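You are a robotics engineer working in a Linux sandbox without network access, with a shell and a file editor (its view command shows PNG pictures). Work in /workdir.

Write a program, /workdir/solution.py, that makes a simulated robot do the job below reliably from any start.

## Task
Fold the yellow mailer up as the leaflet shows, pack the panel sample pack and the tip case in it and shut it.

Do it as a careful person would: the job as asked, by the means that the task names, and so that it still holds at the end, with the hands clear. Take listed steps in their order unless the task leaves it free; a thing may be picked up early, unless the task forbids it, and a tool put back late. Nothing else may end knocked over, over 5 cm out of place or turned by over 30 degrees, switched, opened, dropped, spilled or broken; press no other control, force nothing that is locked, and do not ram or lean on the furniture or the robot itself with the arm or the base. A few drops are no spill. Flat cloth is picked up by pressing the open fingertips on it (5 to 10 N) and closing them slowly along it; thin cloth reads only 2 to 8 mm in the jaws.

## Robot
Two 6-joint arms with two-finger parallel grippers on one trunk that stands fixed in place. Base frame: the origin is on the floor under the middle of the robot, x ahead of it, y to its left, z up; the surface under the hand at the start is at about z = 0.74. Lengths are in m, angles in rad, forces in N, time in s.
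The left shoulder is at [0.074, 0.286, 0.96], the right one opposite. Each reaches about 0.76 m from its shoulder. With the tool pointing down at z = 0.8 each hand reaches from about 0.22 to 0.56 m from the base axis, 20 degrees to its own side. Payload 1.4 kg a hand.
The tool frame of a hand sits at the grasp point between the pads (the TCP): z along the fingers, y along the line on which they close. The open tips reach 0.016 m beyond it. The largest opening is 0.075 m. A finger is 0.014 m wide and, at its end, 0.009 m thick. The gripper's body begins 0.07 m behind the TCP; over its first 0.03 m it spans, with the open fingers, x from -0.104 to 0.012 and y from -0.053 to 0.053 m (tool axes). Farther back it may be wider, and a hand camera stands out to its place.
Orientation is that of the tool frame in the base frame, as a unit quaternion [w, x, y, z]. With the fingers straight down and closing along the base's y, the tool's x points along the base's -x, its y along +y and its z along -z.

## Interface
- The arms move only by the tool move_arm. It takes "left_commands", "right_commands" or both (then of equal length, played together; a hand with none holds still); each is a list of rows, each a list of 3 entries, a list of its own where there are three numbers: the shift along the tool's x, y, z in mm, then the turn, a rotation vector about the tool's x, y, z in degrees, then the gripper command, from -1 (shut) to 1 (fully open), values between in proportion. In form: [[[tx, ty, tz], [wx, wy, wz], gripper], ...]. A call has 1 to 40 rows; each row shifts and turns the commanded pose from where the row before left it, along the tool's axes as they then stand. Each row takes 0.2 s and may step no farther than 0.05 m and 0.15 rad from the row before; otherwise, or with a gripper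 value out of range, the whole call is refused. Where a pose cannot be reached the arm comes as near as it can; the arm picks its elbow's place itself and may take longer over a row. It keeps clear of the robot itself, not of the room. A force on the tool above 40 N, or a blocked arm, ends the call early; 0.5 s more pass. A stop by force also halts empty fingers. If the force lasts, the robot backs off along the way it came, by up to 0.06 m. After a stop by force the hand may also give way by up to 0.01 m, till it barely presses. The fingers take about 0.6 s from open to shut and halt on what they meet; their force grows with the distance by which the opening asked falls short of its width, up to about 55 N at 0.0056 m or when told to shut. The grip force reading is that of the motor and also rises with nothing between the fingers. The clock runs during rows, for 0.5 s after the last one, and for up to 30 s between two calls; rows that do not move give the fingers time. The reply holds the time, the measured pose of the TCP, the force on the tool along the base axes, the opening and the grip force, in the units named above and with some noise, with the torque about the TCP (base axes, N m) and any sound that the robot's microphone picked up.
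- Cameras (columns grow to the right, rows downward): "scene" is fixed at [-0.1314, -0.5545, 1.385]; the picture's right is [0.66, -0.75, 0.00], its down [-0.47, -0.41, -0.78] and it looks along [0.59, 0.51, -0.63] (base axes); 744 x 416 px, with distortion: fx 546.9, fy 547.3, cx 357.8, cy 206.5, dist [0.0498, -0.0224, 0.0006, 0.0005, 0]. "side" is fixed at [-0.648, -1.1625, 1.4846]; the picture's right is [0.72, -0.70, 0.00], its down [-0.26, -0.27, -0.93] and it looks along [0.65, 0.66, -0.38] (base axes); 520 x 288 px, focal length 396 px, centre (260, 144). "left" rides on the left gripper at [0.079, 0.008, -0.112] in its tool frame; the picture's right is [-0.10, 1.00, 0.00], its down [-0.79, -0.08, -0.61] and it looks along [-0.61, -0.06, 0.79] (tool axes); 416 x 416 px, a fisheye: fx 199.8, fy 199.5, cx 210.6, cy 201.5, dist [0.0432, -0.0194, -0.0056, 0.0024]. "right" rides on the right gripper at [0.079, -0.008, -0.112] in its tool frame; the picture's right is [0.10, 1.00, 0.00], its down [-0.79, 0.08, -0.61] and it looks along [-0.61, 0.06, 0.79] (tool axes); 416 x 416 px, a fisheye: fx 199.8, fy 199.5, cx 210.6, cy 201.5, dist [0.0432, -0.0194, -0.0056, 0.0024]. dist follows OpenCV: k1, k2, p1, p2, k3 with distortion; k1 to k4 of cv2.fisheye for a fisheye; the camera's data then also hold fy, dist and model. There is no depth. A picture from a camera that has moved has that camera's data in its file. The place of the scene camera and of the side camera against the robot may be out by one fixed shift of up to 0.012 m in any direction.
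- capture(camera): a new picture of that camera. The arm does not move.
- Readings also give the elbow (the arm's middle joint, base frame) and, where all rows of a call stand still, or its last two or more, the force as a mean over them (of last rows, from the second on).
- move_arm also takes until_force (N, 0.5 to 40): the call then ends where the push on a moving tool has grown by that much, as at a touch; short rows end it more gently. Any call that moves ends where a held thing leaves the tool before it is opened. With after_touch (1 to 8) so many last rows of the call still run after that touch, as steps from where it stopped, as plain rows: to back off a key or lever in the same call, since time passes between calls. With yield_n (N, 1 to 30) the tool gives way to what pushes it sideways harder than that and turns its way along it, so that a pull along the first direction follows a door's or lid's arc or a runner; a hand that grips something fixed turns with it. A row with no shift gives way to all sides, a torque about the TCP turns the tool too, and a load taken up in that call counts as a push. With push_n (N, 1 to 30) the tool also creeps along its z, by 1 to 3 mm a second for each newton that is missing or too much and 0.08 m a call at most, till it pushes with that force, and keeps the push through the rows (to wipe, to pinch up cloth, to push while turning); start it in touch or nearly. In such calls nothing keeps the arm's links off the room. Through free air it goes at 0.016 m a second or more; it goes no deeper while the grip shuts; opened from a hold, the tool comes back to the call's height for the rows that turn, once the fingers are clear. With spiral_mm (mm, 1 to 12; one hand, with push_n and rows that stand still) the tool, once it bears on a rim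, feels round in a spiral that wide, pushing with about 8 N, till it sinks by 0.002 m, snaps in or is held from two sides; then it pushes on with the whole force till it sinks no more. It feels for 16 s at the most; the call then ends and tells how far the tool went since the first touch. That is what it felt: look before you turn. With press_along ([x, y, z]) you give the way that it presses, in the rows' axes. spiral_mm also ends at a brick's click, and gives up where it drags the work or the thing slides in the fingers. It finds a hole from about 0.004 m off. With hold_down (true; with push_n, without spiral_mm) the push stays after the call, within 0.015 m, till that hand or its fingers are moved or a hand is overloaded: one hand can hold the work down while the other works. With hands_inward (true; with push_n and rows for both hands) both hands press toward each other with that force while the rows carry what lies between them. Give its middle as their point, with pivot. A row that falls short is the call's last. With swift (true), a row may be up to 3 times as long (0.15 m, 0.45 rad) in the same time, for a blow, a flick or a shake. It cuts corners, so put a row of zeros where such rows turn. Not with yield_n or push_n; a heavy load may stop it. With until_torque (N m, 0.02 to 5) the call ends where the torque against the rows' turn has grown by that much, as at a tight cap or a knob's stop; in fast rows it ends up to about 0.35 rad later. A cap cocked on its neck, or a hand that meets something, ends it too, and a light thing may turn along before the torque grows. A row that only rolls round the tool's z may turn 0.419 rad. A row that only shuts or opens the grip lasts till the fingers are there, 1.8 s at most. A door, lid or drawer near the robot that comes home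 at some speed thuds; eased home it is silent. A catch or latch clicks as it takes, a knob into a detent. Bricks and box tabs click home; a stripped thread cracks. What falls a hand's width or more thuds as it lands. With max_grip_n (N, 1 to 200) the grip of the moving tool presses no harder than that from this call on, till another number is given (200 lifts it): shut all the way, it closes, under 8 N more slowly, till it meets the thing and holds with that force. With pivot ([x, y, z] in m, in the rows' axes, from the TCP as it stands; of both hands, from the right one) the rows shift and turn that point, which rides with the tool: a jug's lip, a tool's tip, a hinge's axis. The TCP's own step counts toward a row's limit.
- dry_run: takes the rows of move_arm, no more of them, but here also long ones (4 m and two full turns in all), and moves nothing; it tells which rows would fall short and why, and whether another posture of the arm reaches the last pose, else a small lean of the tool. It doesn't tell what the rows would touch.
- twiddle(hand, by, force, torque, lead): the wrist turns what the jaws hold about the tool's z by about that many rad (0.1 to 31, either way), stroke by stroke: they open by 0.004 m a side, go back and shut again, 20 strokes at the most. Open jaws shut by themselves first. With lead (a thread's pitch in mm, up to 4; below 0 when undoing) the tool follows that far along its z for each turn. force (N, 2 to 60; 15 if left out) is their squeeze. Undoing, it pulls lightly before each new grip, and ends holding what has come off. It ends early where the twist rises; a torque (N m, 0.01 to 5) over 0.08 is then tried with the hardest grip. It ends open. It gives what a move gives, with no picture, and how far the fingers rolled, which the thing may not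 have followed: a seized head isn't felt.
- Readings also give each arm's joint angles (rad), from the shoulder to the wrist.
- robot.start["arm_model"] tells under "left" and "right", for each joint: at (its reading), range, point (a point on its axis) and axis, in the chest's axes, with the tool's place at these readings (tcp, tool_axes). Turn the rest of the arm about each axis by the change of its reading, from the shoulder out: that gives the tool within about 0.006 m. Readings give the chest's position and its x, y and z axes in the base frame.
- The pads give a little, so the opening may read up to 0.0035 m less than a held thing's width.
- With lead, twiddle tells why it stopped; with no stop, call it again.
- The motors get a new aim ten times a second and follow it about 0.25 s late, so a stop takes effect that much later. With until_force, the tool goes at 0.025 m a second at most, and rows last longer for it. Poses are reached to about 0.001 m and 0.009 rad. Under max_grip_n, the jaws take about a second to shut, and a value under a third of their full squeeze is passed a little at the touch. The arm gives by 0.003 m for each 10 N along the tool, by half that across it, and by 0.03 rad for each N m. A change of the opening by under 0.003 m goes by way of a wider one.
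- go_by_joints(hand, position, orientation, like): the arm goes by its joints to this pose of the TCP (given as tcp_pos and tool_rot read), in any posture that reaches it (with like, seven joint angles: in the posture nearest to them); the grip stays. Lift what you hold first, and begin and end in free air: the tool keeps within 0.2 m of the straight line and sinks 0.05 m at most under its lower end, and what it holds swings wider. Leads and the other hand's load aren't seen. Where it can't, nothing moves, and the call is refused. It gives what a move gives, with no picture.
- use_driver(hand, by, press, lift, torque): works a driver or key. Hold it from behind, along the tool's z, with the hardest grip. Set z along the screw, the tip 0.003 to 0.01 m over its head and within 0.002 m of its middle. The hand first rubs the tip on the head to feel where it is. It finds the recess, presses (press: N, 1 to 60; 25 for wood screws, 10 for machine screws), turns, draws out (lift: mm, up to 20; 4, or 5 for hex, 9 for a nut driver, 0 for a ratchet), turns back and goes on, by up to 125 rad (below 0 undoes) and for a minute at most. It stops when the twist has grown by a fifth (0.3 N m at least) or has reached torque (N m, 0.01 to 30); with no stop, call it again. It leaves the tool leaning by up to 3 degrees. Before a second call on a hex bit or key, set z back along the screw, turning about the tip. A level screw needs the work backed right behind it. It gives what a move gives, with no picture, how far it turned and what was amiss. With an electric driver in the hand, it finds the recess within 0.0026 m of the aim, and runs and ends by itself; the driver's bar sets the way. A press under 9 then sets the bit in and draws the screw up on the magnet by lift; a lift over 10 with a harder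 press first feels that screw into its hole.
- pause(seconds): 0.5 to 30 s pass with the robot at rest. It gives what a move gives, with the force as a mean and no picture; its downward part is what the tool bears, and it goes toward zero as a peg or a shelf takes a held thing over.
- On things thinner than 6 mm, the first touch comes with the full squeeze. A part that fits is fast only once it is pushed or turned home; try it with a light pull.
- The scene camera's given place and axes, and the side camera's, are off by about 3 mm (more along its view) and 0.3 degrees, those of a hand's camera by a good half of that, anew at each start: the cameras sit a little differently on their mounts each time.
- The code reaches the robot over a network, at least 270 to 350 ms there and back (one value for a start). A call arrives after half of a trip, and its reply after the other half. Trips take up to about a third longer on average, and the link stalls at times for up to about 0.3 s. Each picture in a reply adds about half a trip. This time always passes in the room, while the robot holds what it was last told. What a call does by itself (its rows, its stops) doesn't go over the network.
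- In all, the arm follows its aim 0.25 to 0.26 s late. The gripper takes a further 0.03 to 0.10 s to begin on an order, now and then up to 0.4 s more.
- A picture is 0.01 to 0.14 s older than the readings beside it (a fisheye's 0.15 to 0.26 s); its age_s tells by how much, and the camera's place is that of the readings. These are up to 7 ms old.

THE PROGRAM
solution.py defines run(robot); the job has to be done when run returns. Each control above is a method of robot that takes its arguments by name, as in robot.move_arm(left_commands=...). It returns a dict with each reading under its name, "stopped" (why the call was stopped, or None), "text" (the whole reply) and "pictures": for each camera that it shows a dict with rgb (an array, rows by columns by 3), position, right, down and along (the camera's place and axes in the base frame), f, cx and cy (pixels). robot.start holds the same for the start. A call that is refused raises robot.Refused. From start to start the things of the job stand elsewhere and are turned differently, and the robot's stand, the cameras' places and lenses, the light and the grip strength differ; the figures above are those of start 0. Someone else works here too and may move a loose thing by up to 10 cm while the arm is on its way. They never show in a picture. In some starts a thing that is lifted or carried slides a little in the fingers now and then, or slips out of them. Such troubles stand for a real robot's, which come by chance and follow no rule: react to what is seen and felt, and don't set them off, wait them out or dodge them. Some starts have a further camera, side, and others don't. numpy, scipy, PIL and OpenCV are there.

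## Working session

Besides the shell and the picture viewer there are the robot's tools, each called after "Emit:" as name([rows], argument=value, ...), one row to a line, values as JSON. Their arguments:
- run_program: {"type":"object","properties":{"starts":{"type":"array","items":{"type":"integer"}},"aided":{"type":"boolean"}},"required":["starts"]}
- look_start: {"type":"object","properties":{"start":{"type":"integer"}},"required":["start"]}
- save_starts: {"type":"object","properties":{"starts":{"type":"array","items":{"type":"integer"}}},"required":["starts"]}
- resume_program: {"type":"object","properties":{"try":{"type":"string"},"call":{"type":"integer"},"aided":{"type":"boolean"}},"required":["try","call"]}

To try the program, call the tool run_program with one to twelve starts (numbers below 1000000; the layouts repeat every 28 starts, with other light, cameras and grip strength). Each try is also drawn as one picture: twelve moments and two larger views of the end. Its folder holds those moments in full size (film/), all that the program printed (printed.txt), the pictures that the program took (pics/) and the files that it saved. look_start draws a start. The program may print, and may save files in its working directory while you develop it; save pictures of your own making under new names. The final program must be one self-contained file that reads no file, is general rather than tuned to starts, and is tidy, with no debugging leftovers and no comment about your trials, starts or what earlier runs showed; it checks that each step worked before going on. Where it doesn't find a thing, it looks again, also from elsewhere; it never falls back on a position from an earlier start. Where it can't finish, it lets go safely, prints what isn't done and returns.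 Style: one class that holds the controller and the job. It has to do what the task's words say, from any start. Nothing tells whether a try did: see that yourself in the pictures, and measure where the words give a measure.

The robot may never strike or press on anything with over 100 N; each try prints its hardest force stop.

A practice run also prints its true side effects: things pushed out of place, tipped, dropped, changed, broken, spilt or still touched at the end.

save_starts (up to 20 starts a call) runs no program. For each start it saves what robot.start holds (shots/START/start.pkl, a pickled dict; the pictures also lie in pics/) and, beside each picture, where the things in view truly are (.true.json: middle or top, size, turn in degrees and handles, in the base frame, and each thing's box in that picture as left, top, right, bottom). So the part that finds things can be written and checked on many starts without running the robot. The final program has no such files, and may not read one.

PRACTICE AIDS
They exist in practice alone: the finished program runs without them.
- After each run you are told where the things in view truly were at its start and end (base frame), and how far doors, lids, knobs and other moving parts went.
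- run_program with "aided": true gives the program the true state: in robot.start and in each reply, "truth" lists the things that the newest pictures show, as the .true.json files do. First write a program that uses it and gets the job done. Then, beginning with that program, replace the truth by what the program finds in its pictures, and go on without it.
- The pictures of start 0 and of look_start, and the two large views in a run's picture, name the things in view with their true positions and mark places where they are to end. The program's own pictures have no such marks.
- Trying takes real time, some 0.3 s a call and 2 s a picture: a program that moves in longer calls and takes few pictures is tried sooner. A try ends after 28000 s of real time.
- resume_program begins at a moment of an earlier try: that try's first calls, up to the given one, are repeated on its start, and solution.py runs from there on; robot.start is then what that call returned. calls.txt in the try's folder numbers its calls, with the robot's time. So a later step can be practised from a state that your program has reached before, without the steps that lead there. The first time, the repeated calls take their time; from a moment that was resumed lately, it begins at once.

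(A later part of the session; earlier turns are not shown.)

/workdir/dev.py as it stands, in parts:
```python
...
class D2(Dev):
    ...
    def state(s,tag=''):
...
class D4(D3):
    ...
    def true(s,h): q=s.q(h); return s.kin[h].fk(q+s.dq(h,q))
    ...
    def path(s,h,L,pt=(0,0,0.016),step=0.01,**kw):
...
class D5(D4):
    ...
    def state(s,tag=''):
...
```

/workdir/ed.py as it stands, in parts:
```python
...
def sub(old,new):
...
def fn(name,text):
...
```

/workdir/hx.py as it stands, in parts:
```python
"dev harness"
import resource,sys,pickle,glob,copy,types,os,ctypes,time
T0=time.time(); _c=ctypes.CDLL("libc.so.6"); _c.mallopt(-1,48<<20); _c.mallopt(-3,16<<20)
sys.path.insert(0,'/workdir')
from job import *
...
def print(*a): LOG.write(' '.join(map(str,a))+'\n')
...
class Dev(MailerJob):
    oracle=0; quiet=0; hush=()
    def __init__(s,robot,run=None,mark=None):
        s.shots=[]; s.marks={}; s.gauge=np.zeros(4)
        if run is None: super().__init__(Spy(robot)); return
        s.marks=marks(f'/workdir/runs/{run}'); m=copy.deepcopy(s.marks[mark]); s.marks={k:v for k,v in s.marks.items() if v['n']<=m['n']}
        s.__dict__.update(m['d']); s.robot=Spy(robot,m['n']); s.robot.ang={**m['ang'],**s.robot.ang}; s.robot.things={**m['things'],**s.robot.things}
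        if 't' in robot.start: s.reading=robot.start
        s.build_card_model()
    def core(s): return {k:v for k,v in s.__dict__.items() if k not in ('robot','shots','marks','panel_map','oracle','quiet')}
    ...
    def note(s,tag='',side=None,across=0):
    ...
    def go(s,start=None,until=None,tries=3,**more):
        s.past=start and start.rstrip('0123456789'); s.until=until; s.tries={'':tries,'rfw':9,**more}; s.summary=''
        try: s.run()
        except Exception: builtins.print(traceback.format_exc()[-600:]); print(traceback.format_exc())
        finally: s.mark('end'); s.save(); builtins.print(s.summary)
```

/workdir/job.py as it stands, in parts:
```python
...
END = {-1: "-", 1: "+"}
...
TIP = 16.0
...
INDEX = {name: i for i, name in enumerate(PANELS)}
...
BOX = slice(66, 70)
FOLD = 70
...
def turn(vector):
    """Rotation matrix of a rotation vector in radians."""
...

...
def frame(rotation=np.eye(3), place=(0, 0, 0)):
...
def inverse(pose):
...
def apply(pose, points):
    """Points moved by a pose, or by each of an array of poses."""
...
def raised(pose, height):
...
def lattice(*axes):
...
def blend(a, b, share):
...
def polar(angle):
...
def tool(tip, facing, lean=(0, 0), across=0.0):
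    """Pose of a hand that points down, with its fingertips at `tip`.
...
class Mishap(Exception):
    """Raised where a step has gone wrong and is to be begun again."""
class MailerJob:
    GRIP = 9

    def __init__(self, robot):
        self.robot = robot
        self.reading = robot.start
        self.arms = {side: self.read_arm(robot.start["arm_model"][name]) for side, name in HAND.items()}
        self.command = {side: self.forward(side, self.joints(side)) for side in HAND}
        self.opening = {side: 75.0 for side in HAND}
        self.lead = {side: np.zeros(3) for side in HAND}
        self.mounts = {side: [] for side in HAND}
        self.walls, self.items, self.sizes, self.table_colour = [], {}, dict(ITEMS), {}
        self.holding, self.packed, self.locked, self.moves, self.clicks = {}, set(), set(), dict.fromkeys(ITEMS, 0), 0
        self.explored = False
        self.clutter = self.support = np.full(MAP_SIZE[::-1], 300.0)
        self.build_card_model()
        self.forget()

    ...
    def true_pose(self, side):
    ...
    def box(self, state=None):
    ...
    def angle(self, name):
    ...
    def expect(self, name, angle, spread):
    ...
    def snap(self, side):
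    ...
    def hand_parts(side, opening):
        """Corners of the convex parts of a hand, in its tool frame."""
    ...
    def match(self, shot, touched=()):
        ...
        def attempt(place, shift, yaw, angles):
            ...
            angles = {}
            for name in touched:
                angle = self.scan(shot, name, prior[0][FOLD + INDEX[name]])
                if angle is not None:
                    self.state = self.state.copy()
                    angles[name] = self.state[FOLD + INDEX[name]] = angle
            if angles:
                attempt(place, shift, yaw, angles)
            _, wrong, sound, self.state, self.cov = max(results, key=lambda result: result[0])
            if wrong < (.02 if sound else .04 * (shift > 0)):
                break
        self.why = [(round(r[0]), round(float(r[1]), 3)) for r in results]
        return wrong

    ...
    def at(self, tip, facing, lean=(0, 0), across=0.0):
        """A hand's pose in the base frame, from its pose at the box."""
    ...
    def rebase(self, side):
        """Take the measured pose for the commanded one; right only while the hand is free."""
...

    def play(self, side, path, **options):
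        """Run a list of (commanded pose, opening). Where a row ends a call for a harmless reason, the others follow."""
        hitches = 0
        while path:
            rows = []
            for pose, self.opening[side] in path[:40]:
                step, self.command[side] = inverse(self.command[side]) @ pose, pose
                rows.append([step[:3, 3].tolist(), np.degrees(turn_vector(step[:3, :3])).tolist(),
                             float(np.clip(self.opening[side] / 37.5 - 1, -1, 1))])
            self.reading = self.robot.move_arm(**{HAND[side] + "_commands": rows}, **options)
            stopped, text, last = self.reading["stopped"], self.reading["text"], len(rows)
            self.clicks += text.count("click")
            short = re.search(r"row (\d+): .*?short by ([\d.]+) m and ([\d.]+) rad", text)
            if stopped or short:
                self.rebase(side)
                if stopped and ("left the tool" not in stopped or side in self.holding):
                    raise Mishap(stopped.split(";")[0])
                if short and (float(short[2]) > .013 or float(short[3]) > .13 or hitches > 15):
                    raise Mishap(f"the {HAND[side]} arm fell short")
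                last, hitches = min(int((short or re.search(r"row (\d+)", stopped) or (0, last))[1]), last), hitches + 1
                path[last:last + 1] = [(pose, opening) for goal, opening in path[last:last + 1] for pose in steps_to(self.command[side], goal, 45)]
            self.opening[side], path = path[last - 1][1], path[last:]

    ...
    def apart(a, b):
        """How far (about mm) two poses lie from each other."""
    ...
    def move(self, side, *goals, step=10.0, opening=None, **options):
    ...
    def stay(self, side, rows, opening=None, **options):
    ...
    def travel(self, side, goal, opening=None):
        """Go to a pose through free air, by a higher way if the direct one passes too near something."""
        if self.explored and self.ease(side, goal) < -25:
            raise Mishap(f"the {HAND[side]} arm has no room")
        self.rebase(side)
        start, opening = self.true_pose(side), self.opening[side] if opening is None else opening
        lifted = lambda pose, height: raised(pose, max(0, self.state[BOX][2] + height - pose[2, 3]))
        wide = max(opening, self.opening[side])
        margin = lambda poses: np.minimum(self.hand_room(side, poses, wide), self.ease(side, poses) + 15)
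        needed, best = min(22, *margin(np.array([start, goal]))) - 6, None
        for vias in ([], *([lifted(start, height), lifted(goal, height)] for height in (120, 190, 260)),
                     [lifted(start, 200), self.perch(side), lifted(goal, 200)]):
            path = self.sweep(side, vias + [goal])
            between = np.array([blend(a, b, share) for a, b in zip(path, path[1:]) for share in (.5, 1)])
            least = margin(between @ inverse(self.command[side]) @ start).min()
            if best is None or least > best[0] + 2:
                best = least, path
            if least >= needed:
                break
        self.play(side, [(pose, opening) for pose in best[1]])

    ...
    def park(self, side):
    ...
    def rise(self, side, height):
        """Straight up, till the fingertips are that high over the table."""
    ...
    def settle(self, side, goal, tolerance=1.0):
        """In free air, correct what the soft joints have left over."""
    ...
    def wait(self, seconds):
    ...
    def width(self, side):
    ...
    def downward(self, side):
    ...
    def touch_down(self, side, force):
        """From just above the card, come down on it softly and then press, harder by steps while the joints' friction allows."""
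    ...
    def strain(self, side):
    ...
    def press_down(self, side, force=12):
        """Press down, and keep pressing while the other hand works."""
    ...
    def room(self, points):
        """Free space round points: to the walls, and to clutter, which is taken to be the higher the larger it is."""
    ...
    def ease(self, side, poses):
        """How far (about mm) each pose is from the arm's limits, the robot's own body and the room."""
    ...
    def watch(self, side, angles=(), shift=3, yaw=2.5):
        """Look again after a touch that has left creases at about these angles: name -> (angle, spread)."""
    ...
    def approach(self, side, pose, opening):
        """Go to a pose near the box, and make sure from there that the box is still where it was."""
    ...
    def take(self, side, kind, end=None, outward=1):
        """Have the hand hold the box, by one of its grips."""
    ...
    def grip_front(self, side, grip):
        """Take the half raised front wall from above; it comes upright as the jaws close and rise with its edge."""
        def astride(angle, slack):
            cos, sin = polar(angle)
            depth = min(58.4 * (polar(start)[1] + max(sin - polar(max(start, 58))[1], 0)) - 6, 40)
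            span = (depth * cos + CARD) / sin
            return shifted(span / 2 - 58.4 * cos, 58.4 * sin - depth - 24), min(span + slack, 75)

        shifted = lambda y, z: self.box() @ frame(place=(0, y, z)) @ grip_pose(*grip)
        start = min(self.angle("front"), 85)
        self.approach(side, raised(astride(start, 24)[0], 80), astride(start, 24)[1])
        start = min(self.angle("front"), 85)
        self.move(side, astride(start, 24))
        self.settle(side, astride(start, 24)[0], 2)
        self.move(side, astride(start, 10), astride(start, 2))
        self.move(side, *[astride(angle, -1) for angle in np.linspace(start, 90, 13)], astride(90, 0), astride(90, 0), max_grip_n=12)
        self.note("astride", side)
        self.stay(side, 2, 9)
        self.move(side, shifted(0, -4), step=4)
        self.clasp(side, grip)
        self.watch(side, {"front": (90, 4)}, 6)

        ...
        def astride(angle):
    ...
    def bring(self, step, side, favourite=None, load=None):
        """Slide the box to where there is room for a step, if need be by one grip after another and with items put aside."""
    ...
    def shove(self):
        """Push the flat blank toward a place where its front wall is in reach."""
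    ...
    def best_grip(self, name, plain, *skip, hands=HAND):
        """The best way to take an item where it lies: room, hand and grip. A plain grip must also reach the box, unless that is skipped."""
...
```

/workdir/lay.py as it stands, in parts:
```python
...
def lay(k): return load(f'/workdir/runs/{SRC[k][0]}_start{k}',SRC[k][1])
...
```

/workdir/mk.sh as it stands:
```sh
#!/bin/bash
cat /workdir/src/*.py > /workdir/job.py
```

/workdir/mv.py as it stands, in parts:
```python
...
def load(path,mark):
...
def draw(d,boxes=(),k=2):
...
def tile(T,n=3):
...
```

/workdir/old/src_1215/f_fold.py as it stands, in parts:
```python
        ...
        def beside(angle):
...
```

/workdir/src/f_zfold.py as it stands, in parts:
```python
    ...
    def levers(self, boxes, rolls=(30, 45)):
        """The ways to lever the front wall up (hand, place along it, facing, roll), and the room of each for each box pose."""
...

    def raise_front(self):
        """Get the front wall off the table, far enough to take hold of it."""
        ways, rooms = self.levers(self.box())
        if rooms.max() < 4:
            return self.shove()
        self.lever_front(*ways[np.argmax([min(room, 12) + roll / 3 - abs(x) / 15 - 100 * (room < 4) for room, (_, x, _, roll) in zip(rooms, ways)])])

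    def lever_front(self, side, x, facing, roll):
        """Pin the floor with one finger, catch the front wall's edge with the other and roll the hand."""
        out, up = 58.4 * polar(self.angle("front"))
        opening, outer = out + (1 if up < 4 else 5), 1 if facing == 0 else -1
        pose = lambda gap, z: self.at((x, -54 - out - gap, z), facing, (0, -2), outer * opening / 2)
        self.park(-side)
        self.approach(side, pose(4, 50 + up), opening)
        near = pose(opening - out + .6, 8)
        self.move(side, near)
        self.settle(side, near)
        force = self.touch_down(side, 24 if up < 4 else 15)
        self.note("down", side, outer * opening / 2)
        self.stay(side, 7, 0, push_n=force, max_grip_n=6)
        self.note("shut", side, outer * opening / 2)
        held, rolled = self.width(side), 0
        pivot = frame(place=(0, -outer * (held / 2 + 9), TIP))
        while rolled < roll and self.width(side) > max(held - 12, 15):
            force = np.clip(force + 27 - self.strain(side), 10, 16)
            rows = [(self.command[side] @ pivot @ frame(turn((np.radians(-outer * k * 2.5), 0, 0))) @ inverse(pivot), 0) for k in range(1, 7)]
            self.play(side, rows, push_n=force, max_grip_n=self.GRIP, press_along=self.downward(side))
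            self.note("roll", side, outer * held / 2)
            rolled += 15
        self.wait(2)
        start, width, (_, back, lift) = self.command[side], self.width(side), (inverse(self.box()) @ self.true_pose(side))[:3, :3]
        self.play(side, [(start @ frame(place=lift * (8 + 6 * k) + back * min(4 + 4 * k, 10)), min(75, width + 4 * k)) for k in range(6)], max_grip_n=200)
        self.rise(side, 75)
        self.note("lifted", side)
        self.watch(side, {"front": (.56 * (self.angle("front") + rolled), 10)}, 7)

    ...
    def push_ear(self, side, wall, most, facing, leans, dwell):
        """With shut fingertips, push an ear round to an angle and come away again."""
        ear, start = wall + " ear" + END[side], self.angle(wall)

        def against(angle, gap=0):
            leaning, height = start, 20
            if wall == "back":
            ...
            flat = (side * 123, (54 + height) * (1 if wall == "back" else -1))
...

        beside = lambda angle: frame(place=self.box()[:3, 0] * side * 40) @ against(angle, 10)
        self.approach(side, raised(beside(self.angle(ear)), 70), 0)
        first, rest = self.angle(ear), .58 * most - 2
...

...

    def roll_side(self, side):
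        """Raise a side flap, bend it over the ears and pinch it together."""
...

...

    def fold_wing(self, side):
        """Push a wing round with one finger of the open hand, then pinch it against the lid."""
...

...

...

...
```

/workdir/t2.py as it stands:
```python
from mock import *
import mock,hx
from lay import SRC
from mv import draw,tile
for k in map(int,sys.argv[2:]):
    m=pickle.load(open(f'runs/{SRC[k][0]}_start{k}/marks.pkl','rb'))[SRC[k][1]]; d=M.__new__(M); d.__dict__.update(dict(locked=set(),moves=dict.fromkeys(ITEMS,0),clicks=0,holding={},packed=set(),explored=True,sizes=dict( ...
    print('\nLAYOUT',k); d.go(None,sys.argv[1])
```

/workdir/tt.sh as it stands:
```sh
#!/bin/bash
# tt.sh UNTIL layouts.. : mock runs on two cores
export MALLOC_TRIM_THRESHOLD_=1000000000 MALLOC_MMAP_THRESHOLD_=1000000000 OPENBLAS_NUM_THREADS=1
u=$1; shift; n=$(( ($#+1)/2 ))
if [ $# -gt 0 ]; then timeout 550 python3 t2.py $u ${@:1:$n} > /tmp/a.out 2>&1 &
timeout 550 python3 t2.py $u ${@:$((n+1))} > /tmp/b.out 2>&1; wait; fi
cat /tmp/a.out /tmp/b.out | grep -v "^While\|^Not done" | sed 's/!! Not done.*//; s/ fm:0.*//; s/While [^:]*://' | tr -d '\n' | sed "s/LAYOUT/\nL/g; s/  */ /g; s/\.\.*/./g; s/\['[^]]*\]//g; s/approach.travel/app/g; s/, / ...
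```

```bash
cd /workdir; tail -1 runs/088_start0/log.txt; cat > e_.py <<'E'
from ed import *
sub('''    GRIP = 9

''','')
sub('''        self.explored = False
''','''        self.explored, self.tried = False, Counter()
''')
sub("import re\n","import re\nfrom collections import Counter\n")
fn('raise_front','''    def raise_front(self):
        """Get the front wall off the table, far enough to take hold of it. A way that gains little is less liked the next time."""
        ways, rooms = self.levers(self.box())
        if rooms.max() < 4:
            return self.shove()
        merits = [min(room, 12) + way[3] / 3 - abs(way[1]) / 15 - 4 * self.tried[way[:3]] - 100 * (room < 4) for room, way in zip(rooms, ways)]
        way, before = ways[np.argmax(merits)], self.angle("front")
        self.tried[way[:3]] += 1
        self.lever_front(*way)
        self.tried[way[:3]] -= self.angle("front") > before + 5
''')
s=open('src/f_zfold.py').read()
a=s.index("        held, rolled = self.width(side), 0"); b=s.index("        start, width, (_, back, lift)")
sub(s[a:b],'''        pivot = frame(place=(0, -outer * (self.width(side) / 2 + 9), TIP))
        rolled = lambda angle: pivot @ frame(turn((np.radians(-outer * angle), 0, 0))) @ inverse(pivot)
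        with contextlib.suppress(Mishap):
            self.play(side, [(self.command[side] @ rolled(angle), 0) for angle in np.arange(7.5, roll + 1, 7.5)], max_grip_n=12,
                      push_n=np.clip(force + 27 - self.strain(side), 12, 17), press_along=(self.downward(side) @ rolled(roll / 3)[:3, :3]).tolist())
            self.wait(1.5)
        self.note("roll", side, outer * self.width(side) / 2)
''')
sub('''(.56 * (self.angle("front") + rolled), 10)}, 7)''','''(.5 * (self.angle("front") + roll), 12)}, 7)''')
sub('''        self.note("down", side, outer * opening / 2)
''','')
sub('''    def play(self, side, path, **options):''','''    def play(self, side, path, slack=13, **options):''')
sub('''(float(short[2]) > .013 or float(short[3]) > .13 or hitches > 15)''','''(1000 * float(short[2]) > slack or 100 * float(short[3]) > slack or hitches > 15)''')
sub('''for pose in best[1]])''','''for pose in best[1]], slack=45)''')
fn('approach','''    def approach(self, side, pose, opening, *creases):
        """Go to a pose near the box, and make sure from there that the box, and these creases, still stand as they did."""
        before = self.box()
        self.travel(side, pose, opening)
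        self.watch(side, {name: (self.angle(name), 5) for name in creases}, 1.5, 1)
        if self.apart(before, self.box()) > 30:
            raise Mishap("the mailer has moved")
''')
sub('''raised(beside(self.angle(ear)), 70), 0)''','''raised(beside(self.angle(ear)), 70), 0, ear)''')
sub('''self.approach(side, raised(astride(start, 24)[0], 80), astride(start, 24)[1])''','''self.approach(side, raised(astride(start, 24)[0], 80), astride(start, 24)[1], "front")''')
sub('''            _, wrong, sound, self.state, self.cov = max(results, key=lambda result: result[0])
''','''            for names in ([part + end for part in ("outer", "top", "inner")] for end in "+-"):
                if names[2] in touched and prior[0][FOLD + INDEX[names[2]]] > 30 and min(result[1] for result in results) > .02:
                    for roll in ((50, 52, 62), (30, 54, 64), (12, 55, 66), (90, 75, 105)):
                        attempt(place, shift, yaw, dict(zip(names, roll)))
            _, wrong, sound, self.state, self.cov = max(results, key=lambda result: result[0])
''')
s=open('src/f_zfold.py').read()
a=s.index("    def roll_side(self, side):"); b=s.index("    def fold_wing(self, side):")
sub(s[a:b],'''    def roll_jaws(self, side, x, z, lean, opening, finger=-1):
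        """A hand at a side flap, with the end of the inner (-1) or outer (1) finger's pad at that place."""
        return self.at((side * x, -8, z + 3), -90, (side * lean, -33), -finger * side * opening / 2), opening

    def roll_side(self, side):
        """Raise a side flap, bend it over the ears, pinch it together and press its tabs into their slots."""
        jaws, names = partial(self.roll_jaws, side), [part + END[side] for part in ("outer", "top", "inner")]
        self.bring("roll", side, -side)
        self.park(side)
        self.take(-side, "wall" if -side in self.locked else "ear")
        self.clicks, curl = 0, self.angle(names[1]) + self.angle(names[2])
        if self.rolled(side):
            self.approach(side, jaws(89, 85, 0, 36, 1)[0], 36, *names)
        else:
            (self.raise_curled if curl > 80 else self.raise_flap)(side)
            self.move(side, jaws(90, 50, 35, 34, 1), jaws(89, 44, 20, 42, 1), step=4)
            self.note("over", side, -side * self.width(side) / 2)
            self.move(side, jaws(89, 36, 6, 38, 1), step=4)
        for _ in range(4):
            self.pinch_side(side)
            if self.rolled(side):
                self.seat_side(side)
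            if side in self.locked or not self.rolled(side):
                return
            self.move(side, jaws(89, 85, 0, 36, 1))
            self.move(side, jaws(89, 36, 0, 36, 1))

    def raise_flap(self, side):
        """Tip the box to get the fingers under a side flap's edge, raise the flap and bend its upper part inward."""
        def under(angle, deep, gap=0.0):
            x, z = (88.2, 0) + 122.8 * polar(angle) - deep * polar(50) + (9 + deep / 6) * polar(-40)
            return jaws(x + gap, z + 2, 40, 0)

        jaws, outer = partial(self.roll_jaws, side), self.angle("outer" + END[side])
        start = max(outer, 20)
        if start > 55 or self.angle("top" + END[side]) + self.angle("inner" + END[side]) > 40:
            self.approach(side, raised(jaws(150, 86, 38, 44)[0], 30), 44)
            self.press_down(-side, 6)
            self.move(side, jaws(150, 86, 38, 44))
        else:
            self.approach(side, raised(under(start, 30, 30)[0], 80), 0)
            self.rebase(-side)
            hold, edge = raised(self.true_pose(-side), 6), self.box() @ frame(place=(-side * 88.2, 0, 0))
            self.move(-side, hold, edge @ frame(turn((0, np.radians(-side * 11 * (outer < 18)), 0))) @ inverse(edge) @ hold)
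            self.move(side, under(start, 30, 30), under(start, 30))
            self.move(-side, hold)
            self.press_down(-side, 6)
            self.move(side, *[under(*goal) for goal in ((30, 27), (40, 24), (48, 22), (57, 20)) if goal[0] > start], jaws(139, 85, 40, 0), step=6)
            self.note("raised", side)
        self.move(side, jaws(121, 86, 40, 20 + self.opening[side] / 2), jaws(104, 84, 36, 48), jaws(92, 82, 32, 60), step=6)
        self.note("upright", side, side * self.width(side) / 2)
        self.move(side, jaws(76, 79, 35, 58), jaws(64, 73, 35, 48), step=4)

    def raise_curled(self, side):
        """Bring a side flap that has come unrolled upright again, with the outer finger under its curl."""
        def behind(angle, opening, gap=0.0):
            x, z = (88.2, 1.4) + 61 * polar(angle) - min(4 + angle / 5, 12) * polar(55) + (9 if opening == 0 else 0) * polar(-35)
            return self.roll_jaws(side, x + gap, max(z, 5), 35, opening, 1)

        start = min(self.angle("outer" + END[side]), 85)
        opening = 72 * (start > 35)
        self.approach(side, raised(behind(start, opening, 15)[0], 75), opening)
        self.press_down(-side, 6)
        self.move(side, behind(start, opening, 15))
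        self.move(side, *[behind(angle, opening) for angle in np.linspace(start, 90, 6)], step=5)
        self.note("curled", side)
        if not opening:
            self.wait(4)
            self.move(side, behind(70, 0), behind(45, 0, 5), behind(35, 0, 15))
            self.rise(side, 100)
            raise Mishap("the side flap had come down")

    def pinch_side(self, side):
        """Pinch a rolled side wall together, and draw it downward while letting go."""
        jaws = partial(self.roll_jaws, side)
        self.move(side, jaws(89, 22, 0, 34, 1), jaws(89, 14, 0, 32, 1), step=3)
        self.rebase(side)
        self.move(side, jaws(89.5, 13, 0, 20, 1), jaws(89.5, 13, 0, 10, 1), step=1.5, max_grip_n=200)
        self.stay(side, 8, 0)
        self.note("pinched", side)
        self.move(side, jaws(89.5, 6, 0, 0, 1), step=1.5)
        self.move(side, jaws(89.5, 6, 0, 5, 1), *[jaws(89.5, 6 - k / 2, 0, 5 + k, 1) for k in range(1, 7)], jaws(89.5, 6, 0, 14, 1), step=1.5)
        self.move(side, jaws(89.5, 13, 0, 28, 1), step=1.5)
        self.rise(side, 85)
        self.watch(side, {"outer" + END[side]: (90, 3), "top" + END[side]: (78, 8), "inner" + END[side]: (102, 8)}, 5)

    def seat_side(self, side):
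        """Press on a rolled side wall; it is locked once its tabs have clicked into the slots."""
        above = lambda z: self.at((side * 82.5, -8, z), -90, (0, -33))
        self.move(side, (above(85), 0), above(71))
        self.settle(side, above(71))
        self.touch_down(side, 18)
        self.note("seated", side)
        self.rise(side, 85)
        if self.clicks:
            self.locked.add(side)
            for name in ("front", "back", "front ear" + END[side], "back ear" + END[side]):
                self.expect(name, 90, 2)
        top, spread = (88, 3) if self.clicks else (74, 8)
        self.watch(side, {"outer" + END[side]: (90, 2), "top" + END[side]: (top, spread), "inner" + END[side]: (180 - top, spread)})

''')
E
python3 e_.py; python3 - <<'E'
import re
s=open('/workdir/hx.py').read()
s=s.replace("            c[0]+=1\n","            c[0]+=1\n            if time.time()-T0>s.cap: raise TimeoutError\n").replace("oracle=0; quiet=0; hush=()","oracle=0; quiet=0; hush=(); cap=2300")
s=s.replace("        except Exception: builtins","        except TimeoutError: builtins.print('cap')\n        except Exception: builtins").replace("'rfw':9","'rfw':12")
open('/workdir/hx.py','w').write(s)
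E
W=400 ./tt.sh sl 0 9
```

```text
== end call 690 t 1406 cpu 124 wall 1662 rss 250

L 0./hx.py",line 111,in achieve ok=super().achieve(what,done,act,s.tries.get(key,s.tries)) File "/workdir/job.py",line 2072,in achieve action() ~~~~~~^^ File "/workdir/hx.py",line 110,in act action(); s.tell(' end') ~~~~~~^^ File "/workdir/job.py",line 1493,in raise_front merits = [min(room,12) + way[3] / 3 - abs(way[1]) / 15 - 4 * self.tried[way[:3]] - 100 * (room < 4) for room,way in zip(rooms,w
L 9./hx.py",line 111,in achieve ok=super().achieve(what,done,act,s.tries.get(key,s.tries)) File "/workdir/job.py",line 2072,in achieve action() ~~~~~~^^ File "/workdir/hx.py",line 110,in act action(); s.tell(' end') ~~~~~~^^ File "/workdir/job.py",line 1493,in raise_front merits = [min(room,12) + way[3] / 3 - abs(way[1]) / 15 - 4 * self.tried[way[:3]] - 100 * (room < 4) for room,way in zip(rooms,w
```

```bash
cd /workdir; cat > e_.py <<'E'
from ed import *
sub('''        self.move(side, jaws(89.5, 6, 0, 0, 1), step=1.5)
        self.move(side, jaws(89.5, 6, 0, 5, 1), *[jaws(89.5, 6 - k / 2, 0, 5 + k, 1) for k in range(1, 7)], jaws(89.5, 6, 0, 14, 1), step=1.5)
        self.move(side, jaws(89.5, 13, 0, 28, 1), step=1.5)
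''','''        self.move(side, *[(jaws(89.5, z, 0, 10, 1)[0], opening) for z, opening in ((6, 0), (5, 5), (-1, 10), (8, 14))], step=1)
        self.move(side, jaws(89.5, 13, 0, 28, 1), step=1.5)
''')
E
python3 e_.py; sed -i 's/oracle=0; quiet=0; hush=(); cap=2300/oracle=0; quiet=0; hush=(); cap=2300; tried=Counter()/' hx.py; W=400 ./tt.sh sl 0 9
cat > solution.py <<'E'
import sys; sys.path.insert(0,'/workdir')
from hx import *
def run(robot):
    d=Dev(robot); d.hush=('swing106','swing112','swing134','swing140','swing144','swing92','swing55','swing30','swing6','shut','left','pinned','placed','raised','upright','picked','down','wall','astride'); d.go(tries=4)
E
```

```text
L 0.rfw2 .c+ room book -6 [ 342. -124. 742. 268.]c+ .c+ short -1 4 push_ear span:-21.c- [1 fold_ear/push_ear room:-12@[153,98,17]].c- .c+ .c+ .c- .c- .c+ .c+ .
L 9.rfw2 .c+ room book 3 [ 318. -118. 744. -78.] [1 crease_back/let_go plate:-8@[-81,-72,22]]c+ .c+ .c- .c- [1 roll_side/raise_flap room:-18@[201,-1,15]] [1 roll_side/raise_flap room:-18@[199,0,21]].ptc2 .c+ .c- .c- .c- .c+ .
```

```bash
cd /workdir; cat lay.py t2.py; cat mv.py; python3 - <<'E'
import json,glob
for k in range(28):
    f=glob.glob(f'shots/{k}/pics/*scene.true.json')
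    if not f: continue
    t=json.load(open(f[0])); t=t if isinstance(t,list) else t.get('things',t)
    o={x['name']:x for x in t}
    print(k,*[(n[:3],[round(v*1000) for v in o[n]['centre'][:2]],round(o[n]['yaw'])) for n in('tip case','panel sample pack') if n in o])
E
```

```text
from mv import *
SRC={0:('082','ct'),2:('082','ct'),3:('082','ct'),19:('082','ct'),23:('082','ct'),**{k:('083','ct') for k in (1,5,9,12,13,24)},**{k:('084','end') for k in (4,8,10,11,14,15,16,17,18,20,21,22)}}
SRC.update({k:('085','rfw') for k in (0,1,2,4,9,19,21,23,24)})
def lay(k): return load(f'/workdir/runs/{SRC[k][0]}_start{k}',SRC[k][1])
if __name__=='__main__':
    T=[]; G=''
    for k in sorted(SRC):
        d=lay(k); im=draw(d)[60:,100:-20]; im=np.ascontiguousarray(im); cv2.putText(im,str(k),(5,20),0,.7,(255,255,255),2); T.append(cv2.resize(im,None,fx=.72,fy=.72,interpolation=cv2.INTER_AREA)); G+=f' {k}:{d.gauge.round()}'
    tile(T,5); print(G)
from mock import *
import mock,hx
from lay import SRC
from mv import draw,tile
for k in map(int,sys.argv[2:]):
    m=pickle.load(open(f'runs/{SRC[k][0]}_start{k}/marks.pkl','rb'))[SRC[k][1]]; d=M.__new__(M); d.__dict__.update(dict(locked=set(),moves=dict.fromkeys(ITEMS,0),clicks=0,holding={},packed=set(),explored=True,sizes=dict(ITEMS))); d.__dict__.update(m['d']); d.build_card_model(); d.robot=Mock(d)
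    print('\nLAYOUT',k); d.go(None,sys.argv[1])
"map views: mv.py RUN mark"
from hx import *
def load(path,mark):
    m=marks(path)[mark]; d=Dev.__new__(Dev); d.sizes=dict(ITEMS); d.__dict__.update(copy.deepcopy(m['d'])); d.build_card_model(); d.m=m; d.robot=types.SimpleNamespace(ang=m['ang'],things=m['things'],n=m['n']); return d
def draw(d,boxes=(),k=2):
    im=np.zeros(d.clutter.shape+(3,),'u1'); im[d.support>0]=(90,120,100); im[d.clutter<0]=(200,200,200); im=cv2.resize(im,None,fx=k,fy=k,interpolation=0)
    px=lambda q:np.int32(((np.asarray(q)[...,:2]-MAP_CORNER)/MAP_STEP+.5)*k)
    for n,o in d.walls: t=np.array([-n[1],n[0]]); cv2.line(im,px(n*o+t*2000),px(n*o-t*2000),(255,0,255))
    for nm,P in d.items.items(): cv2.fillPoly(im,[px(apply(P,np.array([(1,1,0),(-1,1,0),(-1,-1,0),(1,-1,0)])*ITEMS[nm]/2))],(255,0,0) if nm[0]=='t' else (0,0,255))
    for st,col in ((d.state,(255,220,0)),*boxes):
        F=d.panel_frames(st)
        for i,pn in enumerate(PANELS.values()): cv2.polylines(im,[px(apply(d.box(st)@F[i],np.c_[pn[3],np.zeros(len(pn[3]))]))],True,col)
    cv2.line(im,px((165,-440)),px((165,440)),(0,255,255))
    return np.ascontiguousarray(im.transpose(1,0,2)[::-1,::-1])
def tile(T,n=3):
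    while len(T)%n: T.append(T[0]*0)
    cv2.imwrite('v/a.png',np.vstack([np.hstack(T[i:i+n]) for i in range(0,len(T),n)])[...,::-1])
if __name__=='__main__':
    T=[]
    for mark in sys.argv[2:]:
      for p in sorted(glob.glob(f'runs/{sys.argv[1]}*')):
        d=load(p,mark); T.append(draw(d)); o=p[5:]+' '+mark
        for nm,P in d.items.items():
            t=d.m['things']['tip case' if nm[0]=='t' else 'panel sample pack']; g=getattr(d,'gauge',np.zeros(4))
            o+=f" {nm} {P[:2,3]+g[:2]-np.array(t['centre'][:2])*1000} {(np.degrees(np.arctan2(P[1,0],P[0,0]))-t['yaw']+90)%180-90:.0f}"
        print(o,[(round(np.degrees(np.arctan2(n[1],n[0]))),round(v)) for n,v in d.walls])
    tile(T)
0 ('tip', [597, -129], 121) ('pan', [489, 55], 30)
1 ('tip', [505, -25], 100) ('pan', [623, -5], -141)
2 ('tip', [451, -114], 148) ('pan', [328, -32], 83)
3 ('tip', [634, -64], 105) ('pan', [449, -22], 42)
4 ('tip', [490, 281], -126) ('pan', [350, 218], 174)
5 ('tip', [578, 113], 145) ('pan', [520, 70], 154)
6 ('tip', [482, 252], -38) ('pan', [323, 189], 59)
8 ('tip', [466, 27], 135) ('pan', [571, -202], 76)
9 ('tip', [663, -67], 39) ('pan', [489, 114], -43)
10 ('tip', [571, -113], 89) ('pan', [421, 41], 19)
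11 ('tip', [684, -50], -174) ('pan', [507, 83], -157)
12 ('tip', [537, 1], 105) ('pan', [386, 10], -131)
13 ('tip', [615, 28], 167) ('pan', [581, -87], -70)
14 ('tip', [659, -73], 156) ('pan', [531, -33], -98)
15 ('tip', [583, -118], -136) ('pan', [375, 59], -88)
16 ('tip', [524, -39], -121) ('pan', [489, 72], -80)
17 ('tip', [649, -110], 110) ('pan', [494, 61], 113)
18 ('tip', [557, -6], -94) ('pan', [445, 128], -23)
19 ('tip', [562, 352], 23) ('pan', [506, 271], -19)
20 ('tip', [554, -124], -175) ('pan', [465, -54], 54)
21 ('tip', [329, -4], -165) ('pan', [477, -65], -57)
22 ('tip', [350, 63], -68) ('pan', [544, -98], 53)
23 ('tip', [492, 32], 39) ('pan', [584, -87], 38)
24 ('tip', [737, -101], 7) ('pan', [550, 115], 170)
25 ('tip', [669, 11], -128) ('pan', [621, 90], 174)
26 ('tip', [552, -100], -139) ('pan', [472, -32], -151)
27 ('tip', [600, -97], 159) ('pan', [520, -19], -46)
```

```bash
cd /workdir; python3 - <<'E'
from lay import *
T=[]
for k in (5,15,17,18,19,24,4,21):
    d=lay(k); im=np.ascontiguousarray(draw(d)[60:,100:-20]); cv2.putText(im,str(k),(5,20),0,.7,(255,255,255),2); T.append(cv2.resize(im,None,fx=.8,fy=.8,interpolation=cv2.INTER_AREA))
    d.state[BOX][:2]=2000
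    print(k,[(round(np.degrees(np.arctan2(n[1],n[0]))),round(v)) for n,v in d.walls],[(n[:3],round(d.room(apply(P,lattice((-.5,.5),(-.5,.5),0).reshape(-1,3)*ITEMS[n])).min()),round(d.best_grip(n,False,'mailer')[0]),round(d.best_grip(n,True,'mailer')[0])) for n,P in d.items.items()])
tile(T,4)
E
```

```text
5 [(-90, 750), (-42, 863), (43, 511)] [('sam', 56, 23, 1), ('tip', -6, -20, -33)]
15 [(-63, 745), (45, 392)] [('sam', 66, 23, 21), ('tip', 22, 20, -1)]
17 [(52, 408), (-91, 738), (-41, 918)] [('tip', 46, -18, -127), ('sam', 31, 22, -14)]
18 [(-88, 750), (-46, 837), (44, 461)] [('tip', 23, 26, -20), ('sam', 21, 21, -34)]
19 [(90, 398), (-88, 757), (-27, 928), (1, 894)] [('sam', 99, 21, 21), ('tip', 17, 12, -28)]
24 [(-90, 750), (-34, 890), (46, 553)] [('sam', 53, 27, -7), ('tip', 61, 18, -171)]
4 [(-28, 929), (8, 836), (89, 397), (-91, 735)] [('sam', 156, 65, 63), ('tip', 56, 23, 15)]
21 [(-90, 750), (-48, 807), (44, 409)] [('tip', 46, 29, 29), ('sam', 93, 39, 39)]
```

View /workdir/v/a.png

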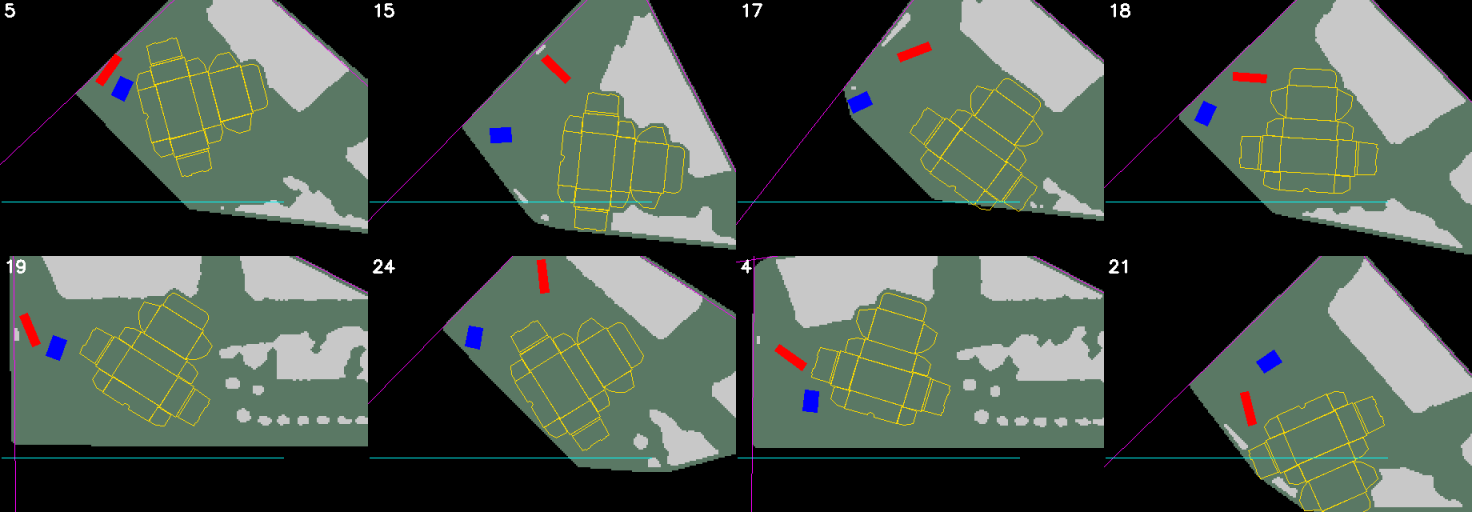

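View /workdir/shots/5/pics/000_scene.png

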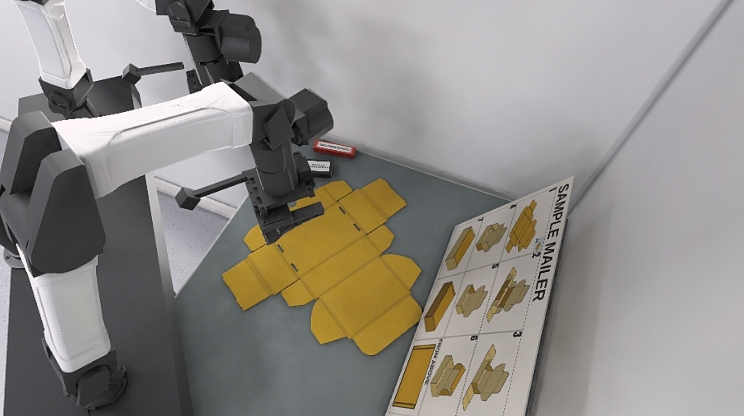

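```bash
cd /workdir; cat > solution.py <<'E'
import sys; sys.path.insert(0,'/workdir')
from hx import *
class P(Dev):
    def explore(s):
        super().explore()
        n,o=max(s.walls,key=lambda w:w[0][1]); t=np.array([-n[1],n[0]])
        if not(s.state[BOX][0]>405 and s.state[BOX][1]<20): return
        try:
            s.park(1); w=s.walls; s.walls=[x for x in w if x[0][1]<.3]
            for along in (-40,40):
                c=s.items['tip case'][:2,3]; p=c+n*(o-n@c)+t*along; best=None
                for f in range(0,360,15):
                    a,b=[tool((*(p+n*k),800),f,-n*42) for k in(-40,45)]; e=min(s.ease(-1,a),s.ease(-1,b),(apply(b,(0,0,TIP))[:2]@n-(apply(b,np.vstack(s.hand_parts(-1,0)[1:]))[:,:2]@n).max())+30)
                    if best is None or e>best[0]: best=e,a,b
                s.travel(-1,raised(best[1],60),0); s.move(-1,best[1]); s.rebase(-1)
                for k in range(1,15):
                    s.move(-1,blend(best[1],best[2],k/14)); d=(apply(s.true_pose(-1),np.vstack(s.hand_parts(-1,0)))[:,:2]@n).max()-o
                    f=np.array(s.reading['left_ft_force'])[:2]@n
                    print('probe',round(best[0]),k,round(d,1),round(f,1))
                    if k>3 and (apply(blend(best[1],best[2],k/14),(0,0,TIP))-apply(s.true_pose(-1),(0,0,TIP)))[:2]@n>17: break
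                s.snap(-1); s.move(-1,best[1],raised(best[1],60))
        except Mishap as m: print('probe',m)
        s.walls=w; print('wall',n,o)
def run(robot):
    d=P(robot); d.hush=('swing106','swing112','swing134','swing140','swing144','swing92','swing55','swing30','swing6','shut','left','pinned','placed','raised','upright','picked','down','wall','astride'); d.go(tries=4)
E
python3 -c "import solution"
```

```text
(no output)
```

Emit:
run_program(starts=[0,1,2,3,4,5,8,9,13,19,21,23], aided=true)

```text
start 0: the program ran to its end; ended at 1438 s after 656 calls; force stops 5, the hardest at 53 N; side effects: none; picture: runs/089_start0/film.png
truly, at the start (base frame, m): yellow mailer middle [0.332, -0.103, 0.741], turned 138.0 degrees; panel sample pack middle [0.489, 0.055, 0.749], turned 30.0 degrees; yellow mailer inside top [0.329, -0.106, 0.743], turned 138.0 degrees; tip case middle [0.597, -0.129, 0.748], turned 121.0 degrees; yellow mailer left back ear middle [0.358, -0.236, 0.741], turned to 0.0 degrees (shut 90.0, open 0.0); yellow mailer back wall middle [0.276, -0.165, 0.741], turned to -0.0 degrees (shut 90.0, open 0.0); yellow mailer left lid wing middle [0.294, -0.292, 0.741], turned to 0.0 degrees (shut 90.0, open 0.0); yellow mailer right front ear middle [0.307, 0.031, 0.741], turned to -0.0 degrees (shut 90.0, open 0.0); yellow mailer left outer wall middle [0.42, -0.182, 0.741], turned to -0.0 degrees (shut 90.0, open 0.0); yellow mailer right wall top middle [0.22, -0.002, 0.741], turned to -0.0 degrees (shut 90.0, open 0.0); yellow mailer right inner wall middle [0.196, 0.02, 0.741], turned to -0.0 degrees (shut 90.0, open 0.0); yellow mailer lid middle [0.221, -0.226, 0.741], turned to -0.0 degrees (shut 90.0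, open 0.0); yellow mailer right outer wall middle [0.245, -0.024, 0.741], turned to -0.0 degrees (shut 90.0, open 0.0); yellow mailer left wall top middle [0.444, -0.204, 0.741], turned to 0.0 degrees (shut 90.0, open 0.0); yellow mailer left inner wall middle [0.468, -0.225, 0.741], turned to 0.0 degrees (shut 90.0, open 0.0); yellow mailer left front ear middle [0.468, -0.115, 0.741], turned to -0.0 degrees (shut 90.0, open 0.0)
truly, at the end (base frame, m): yellow mailer middle [0.402, -0.145, 0.741], turned -75.0 degrees; panel sample pack middle [0.391, -0.151, 0.752], turned -74.0 degrees; yellow mailer inside top [0.406, -0.144, 0.743], turned -75.0 degrees; tip case middle [0.425, -0.139, 0.751], turned 106.0 degrees; driver card middle [0.191, -0.424, 0.76], turned -130.0 degrees; brake nut middle [0.117, -0.371, 0.747], turned -135.0 degrees; yellow mailer right wall top middle [0.424, -0.228, 0.801], turned to 89.4 degrees (shut 90.0, open 0.0); yellow mailer right front ear middle [0.393, -0.236, 0.771], turned to 89.4 degrees (shut 90.0, open 0.0); wire spool middle [0.124, -0.477, 0.757], turned -135.0 degrees; yellow mailer front wall middle [0.348, -0.16, 0.771], turned to 85.5 degrees (shut 90.0, open 0.0); yellow mailer right outer wall middle [0.425, -0.231, 0.771], turned to 89.5 degrees (shut 90.0, open 0.0); yellow mailer right lid wing middle [0.427, -0.219, 0.777], turned to 89.0 degrees (shut 90.0, open 0.0); yellow mailer right inner wall middle [0.423, -0.224, 0.772], turned to 89.9 degrees (shut 90.0, open 0.0); yellow mailer tuck flap middle [0.354, -0.158, 0.77], turned to 83.8 degrees (shut 90.0, open 0.0); yellow mailer lid middle [0.406, -0.144, 0.798], turned to 95.2 degrees (shut 90.0, open 0.0); pressure washer middle [0.046, -0.414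, 0.744], turned -135.0 degrees
truly, parts that move: yellow mailer left back ear turns from 90 (shut) to 0 (open) degrees: 0 at the start, 0 to 0 on the way, 0 at the end; yellow mailer back wall turns from 90 (shut) to 0 (open) degrees: -0 at the start, -0 to -0 on the way, -0 at the end; yellow mailer left lid wing turns from 90 (shut) to 0 (open) degrees: 0 at the start, 0 to 0 on the way, 0 at the end; yellow mailer right front ear turns from 90 (shut) to 0 (open) degrees: -0 at the start, -0 to -0 on the way, 0 at the end; yellow mailer left outer wall turns from 90 (shut) to 0 (open) degrees: -0 at the start, -0 to -0 on the way, 0 at the end; yellow mailer right wall top turns from 90 (shut) to 0 (open) degrees: -0 at the start, -0 to -0 on the way, -0 at the end; yellow mailer right inner wall turns from 90 (shut) to 0 (open) degrees: -0 at the start, -0 to -0 on the way, -0 at the end; yellow mailer lid turns from 90 (shut) to 0 (open) degrees: -0 at the start, -0 to -0 on the way, -0 at the end
The mailer is folded, packed and shut.
 fm:1 rfw:6 fbw:1 ffw:2 flbe:1 flfe:1 frbe:1 frfe:1 rrw:1 rlw:2 ptc:1 psp:1 frw:1 ftf:2 flw:1 sl:1

start 1: the program ran to its end; ended at 1432 s after 650 calls; force stops 1, the hardest at 47 N; side effects: none; picture: runs/089_start1/film.png
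truly, at the start (base frame, m): yellow mailer middle [0.287, -0.122, 0.741], turned -132.0 degrees; panel sample pack middle [0.623, -0.005, 0.749], turned -141.0 degrees; yellow mailer inside top [0.29, -0.125, 0.743], turned -132.0 degrees; tip case middle [0.505, -0.025, 0.748], turned 100.0 degrees; yellow mailer back wall middle [0.349, -0.179, 0.741], turned to -0.0 degrees (shut 90.0, open 0.0); yellow mailer lid middle [0.41, -0.234, 0.741], turned to -0.0 degrees (shut 90.0, open 0.0); yellow mailer right back ear middle [0.275, -0.258, 0.741], turned to 0.0 degrees (shut 90.0, open 0.0); yellow mailer right lid wing middle [0.344, -0.307, 0.741], turned to 0.0 degrees (shut 90.0, open 0.0); yellow mailer right outer wall middle [0.208, -0.21, 0.741], turned to -0.0 degrees (shut 90.0, open 0.0); yellow mailer left front ear middle [0.299, 0.013, 0.741], turned to -0.0 degrees (shut 90.0, open 0.0); yellow mailer left back ear middle [0.421, -0.097, 0.741], turned to 0.0 degrees (shut 90.0, open 0.0); yellow mailer left lid wing middle [0.476, -0.161, 0.741], turned to 0.0 degrees (shut 90.0, open 0.0); yellow mailer tuck flap middle [0.468, -0.286, 0.741], turned to -0.0 degrees (shut 90.0, open 0.0); yellow mailer right wall top middle [0.186, -0.234, 0.741], turned to 0.0 degrees (shut 90.0, open 0.0); yellow mailer left inner wall middle [0.41, 0.013, 0.741], turned to 0.0 degrees (shut 90.0, open 0.0); yellow mailer left wall top middle [0.388, -0.011, 0.741], turned to 0.0 degrees (shut 90.0, open 0.0)
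truly, at the end (base frame, m): yellow mailer middle [0.335, -0.1, 0.741], turned -98.0 degrees; panel sample pack middle [0.325, -0.107, 0.752], turned -98.0 degrees; yellow mailer inside top [0.339, -0.101, 0.743], turned -98.0 degrees; tip case middle [0.374, -0.106, 0.751], turned -98.0 degrees; yellow mailer right lid wing middle [0.366, -0.18, 0.855], turned to 98.2 degrees (shut 90.0, open 0.0); yellow mailer tuck flap middle [0.38, -0.107, 0.919], turned to 61.0 degrees (shut 90.0, open 0.0); yellow mailer right wall top middle [0.323, -0.185, 0.801], turned to 89.5 degrees (shut 90.0, open 0.0); driver card middle [0.191, -0.424, 0.76], turned -130.0 degrees; yellow mailer right front ear middle [0.291, -0.18, 0.771], turned to 89.4 degrees (shut 90.0, open 0.0); yellow mailer right outer wall middle [0.322, -0.188, 0.771], turned to 89.5 degrees (shut 90.0, open 0.0); yellow mailer right inner wall middle [0.323, -0.181, 0.772], turned to 89.8 degrees (shut 90.0, open 0.0); brake nut middle [0.117, -0.371, 0.747], turned -135.0 degrees; yellow mailer lid middle [0.398, -0.11, 0.853], turned to 1.0 degrees (shut 90.0, open 0.0); wire spool middle [0.124, -0.477, 0.757], turned -135.0 degrees; yellow mailer front wall middle [0.28, -0.092, 0.771], turned to 85.5 degrees (shut 90.0, open 0.0); yellow mailer back wall middle [0.391, -0.109, 0.771], turned to 84.8 degrees (shut 90.0, open 0.0)
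truly, parts that move: yellow mailer back wall turns from 90 (shut) to 0 (open) degrees: -0 at the start, -0 to -0 on the way, -0 at the end; yellow mailer lid turns from 90 (shut) to 0 (open) degrees: -0 at the start, -0 to -0 on the way, -0 at the end; yellow mailer right back ear turns from 90 (shut) to 0 (open) degrees: 0 at the start, 0 to 0 on the way, 0 at the end; yellow mailer right lid wing turns from 90 (shut) to 0 (open) degrees: 0 at the start, 0 to 0 on the way, 0 at the end; yellow mailer right outer wall turns from 90 (shut) to 0 (open) degrees: -0 at the start, -0 to -0 on the way, -0 at the end; yellow mailer left front ear turns from 90 (shut) to 0 (open) degrees: -0 at the start, -0 to -0 on the way, 0 at the end; yellow mailer left back ear turns from 90 (shut) to 0 (open) degrees: 0 at the start, 0 to 0 on the way, 0 at the end; yellow mailer left lid wing turns from 90 (shut) to 0 (open) degrees: 0 at the start, 0 to 0 on the way, 0 at the end
While folding the back wall: stopped in row 15 (right hand): the force on the tool passed 
While folding the back wall: the front is out of the right hand's reach.
While folding the left wing: the wall is out of the right hand's reach.
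While folding the left wing: the wall is out of the right hand's reach.
While folding the left wing: the wall is out of the right hand's reach.
While folding the left wing: the wall is out of the right hand's reach.
Not done: folding the left wing, shutting the lid
 fm:1 rfw:4 fbw:3 ffw:1 flbe:1 flfe:1 frbe:1 frfe:1 rrw:1 rlw:1 ptc:1 psp:1 frw:1 ftf:4 flw:4

start 2: the program ran to its end; ended at 367 s after 157 calls; force stops 0; side effects: none; picture: runs/089_start2/film.png
truly, at the start (base frame, m): yellow mailer middle [0.264, -0.273, 0.741], turned -97.0 degrees; panel sample pack middle [0.328, -0.032, 0.749], turned 83.0 degrees; yellow mailer inside top [0.268, -0.274, 0.743], turned -97.0 degrees; tip case middle [0.451, -0.114, 0.748], turned 148.0 degrees; yellow mailer left inner wall middle [0.285, -0.091, 0.741], turned to 0.0 degrees (shut 90.0, open 0.0); yellow mailer left wall top middle [0.281, -0.123, 0.741], turned to 0.0 degrees (shut 90.0, open 0.0); yellow mailer left outer wall middle [0.278, -0.156, 0.741], turned to 0.0 degrees (shut 90.0, open 0.0); yellow mailer left front ear middle [0.195, -0.156, 0.741], turned to -0.0 degrees (shut 90.0, open 0.0); yellow mailer left back ear middle [0.358, -0.175, 0.741], turned to 0.0 degrees (shut 90.0, open 0.0); yellow mailer back wall middle [0.347, -0.283, 0.741], turned to -0.0 degrees (shut 90.0, open 0.0); yellow mailer front wall middle [0.181, -0.264, 0.741], turned to 0.0 degrees (shut 90.0, open 0.0); yellow mailer right outer wall middle [0.251, -0.391, 0.741], turned to -0.0 degrees (shut 90.0, open 0.0); yellow mailer left lid wing middle [0.44, -0.194, 0.741], turned to 0.0 degrees (shut 90.0, open 0.0); yellow mailer right back ear middle [0.333, -0.391, 0.741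], turned to 0.0 degrees (shut 90.0, open 0.0); yellow mailer right front ear middle [0.17, -0.372, 0.741], turned to -0.0 degrees (shut 90.0, open 0.0); yellow mailer right wall top middle [0.247, -0.423, 0.741], turned to 0.0 degrees (shut 90.0, open 0.0)
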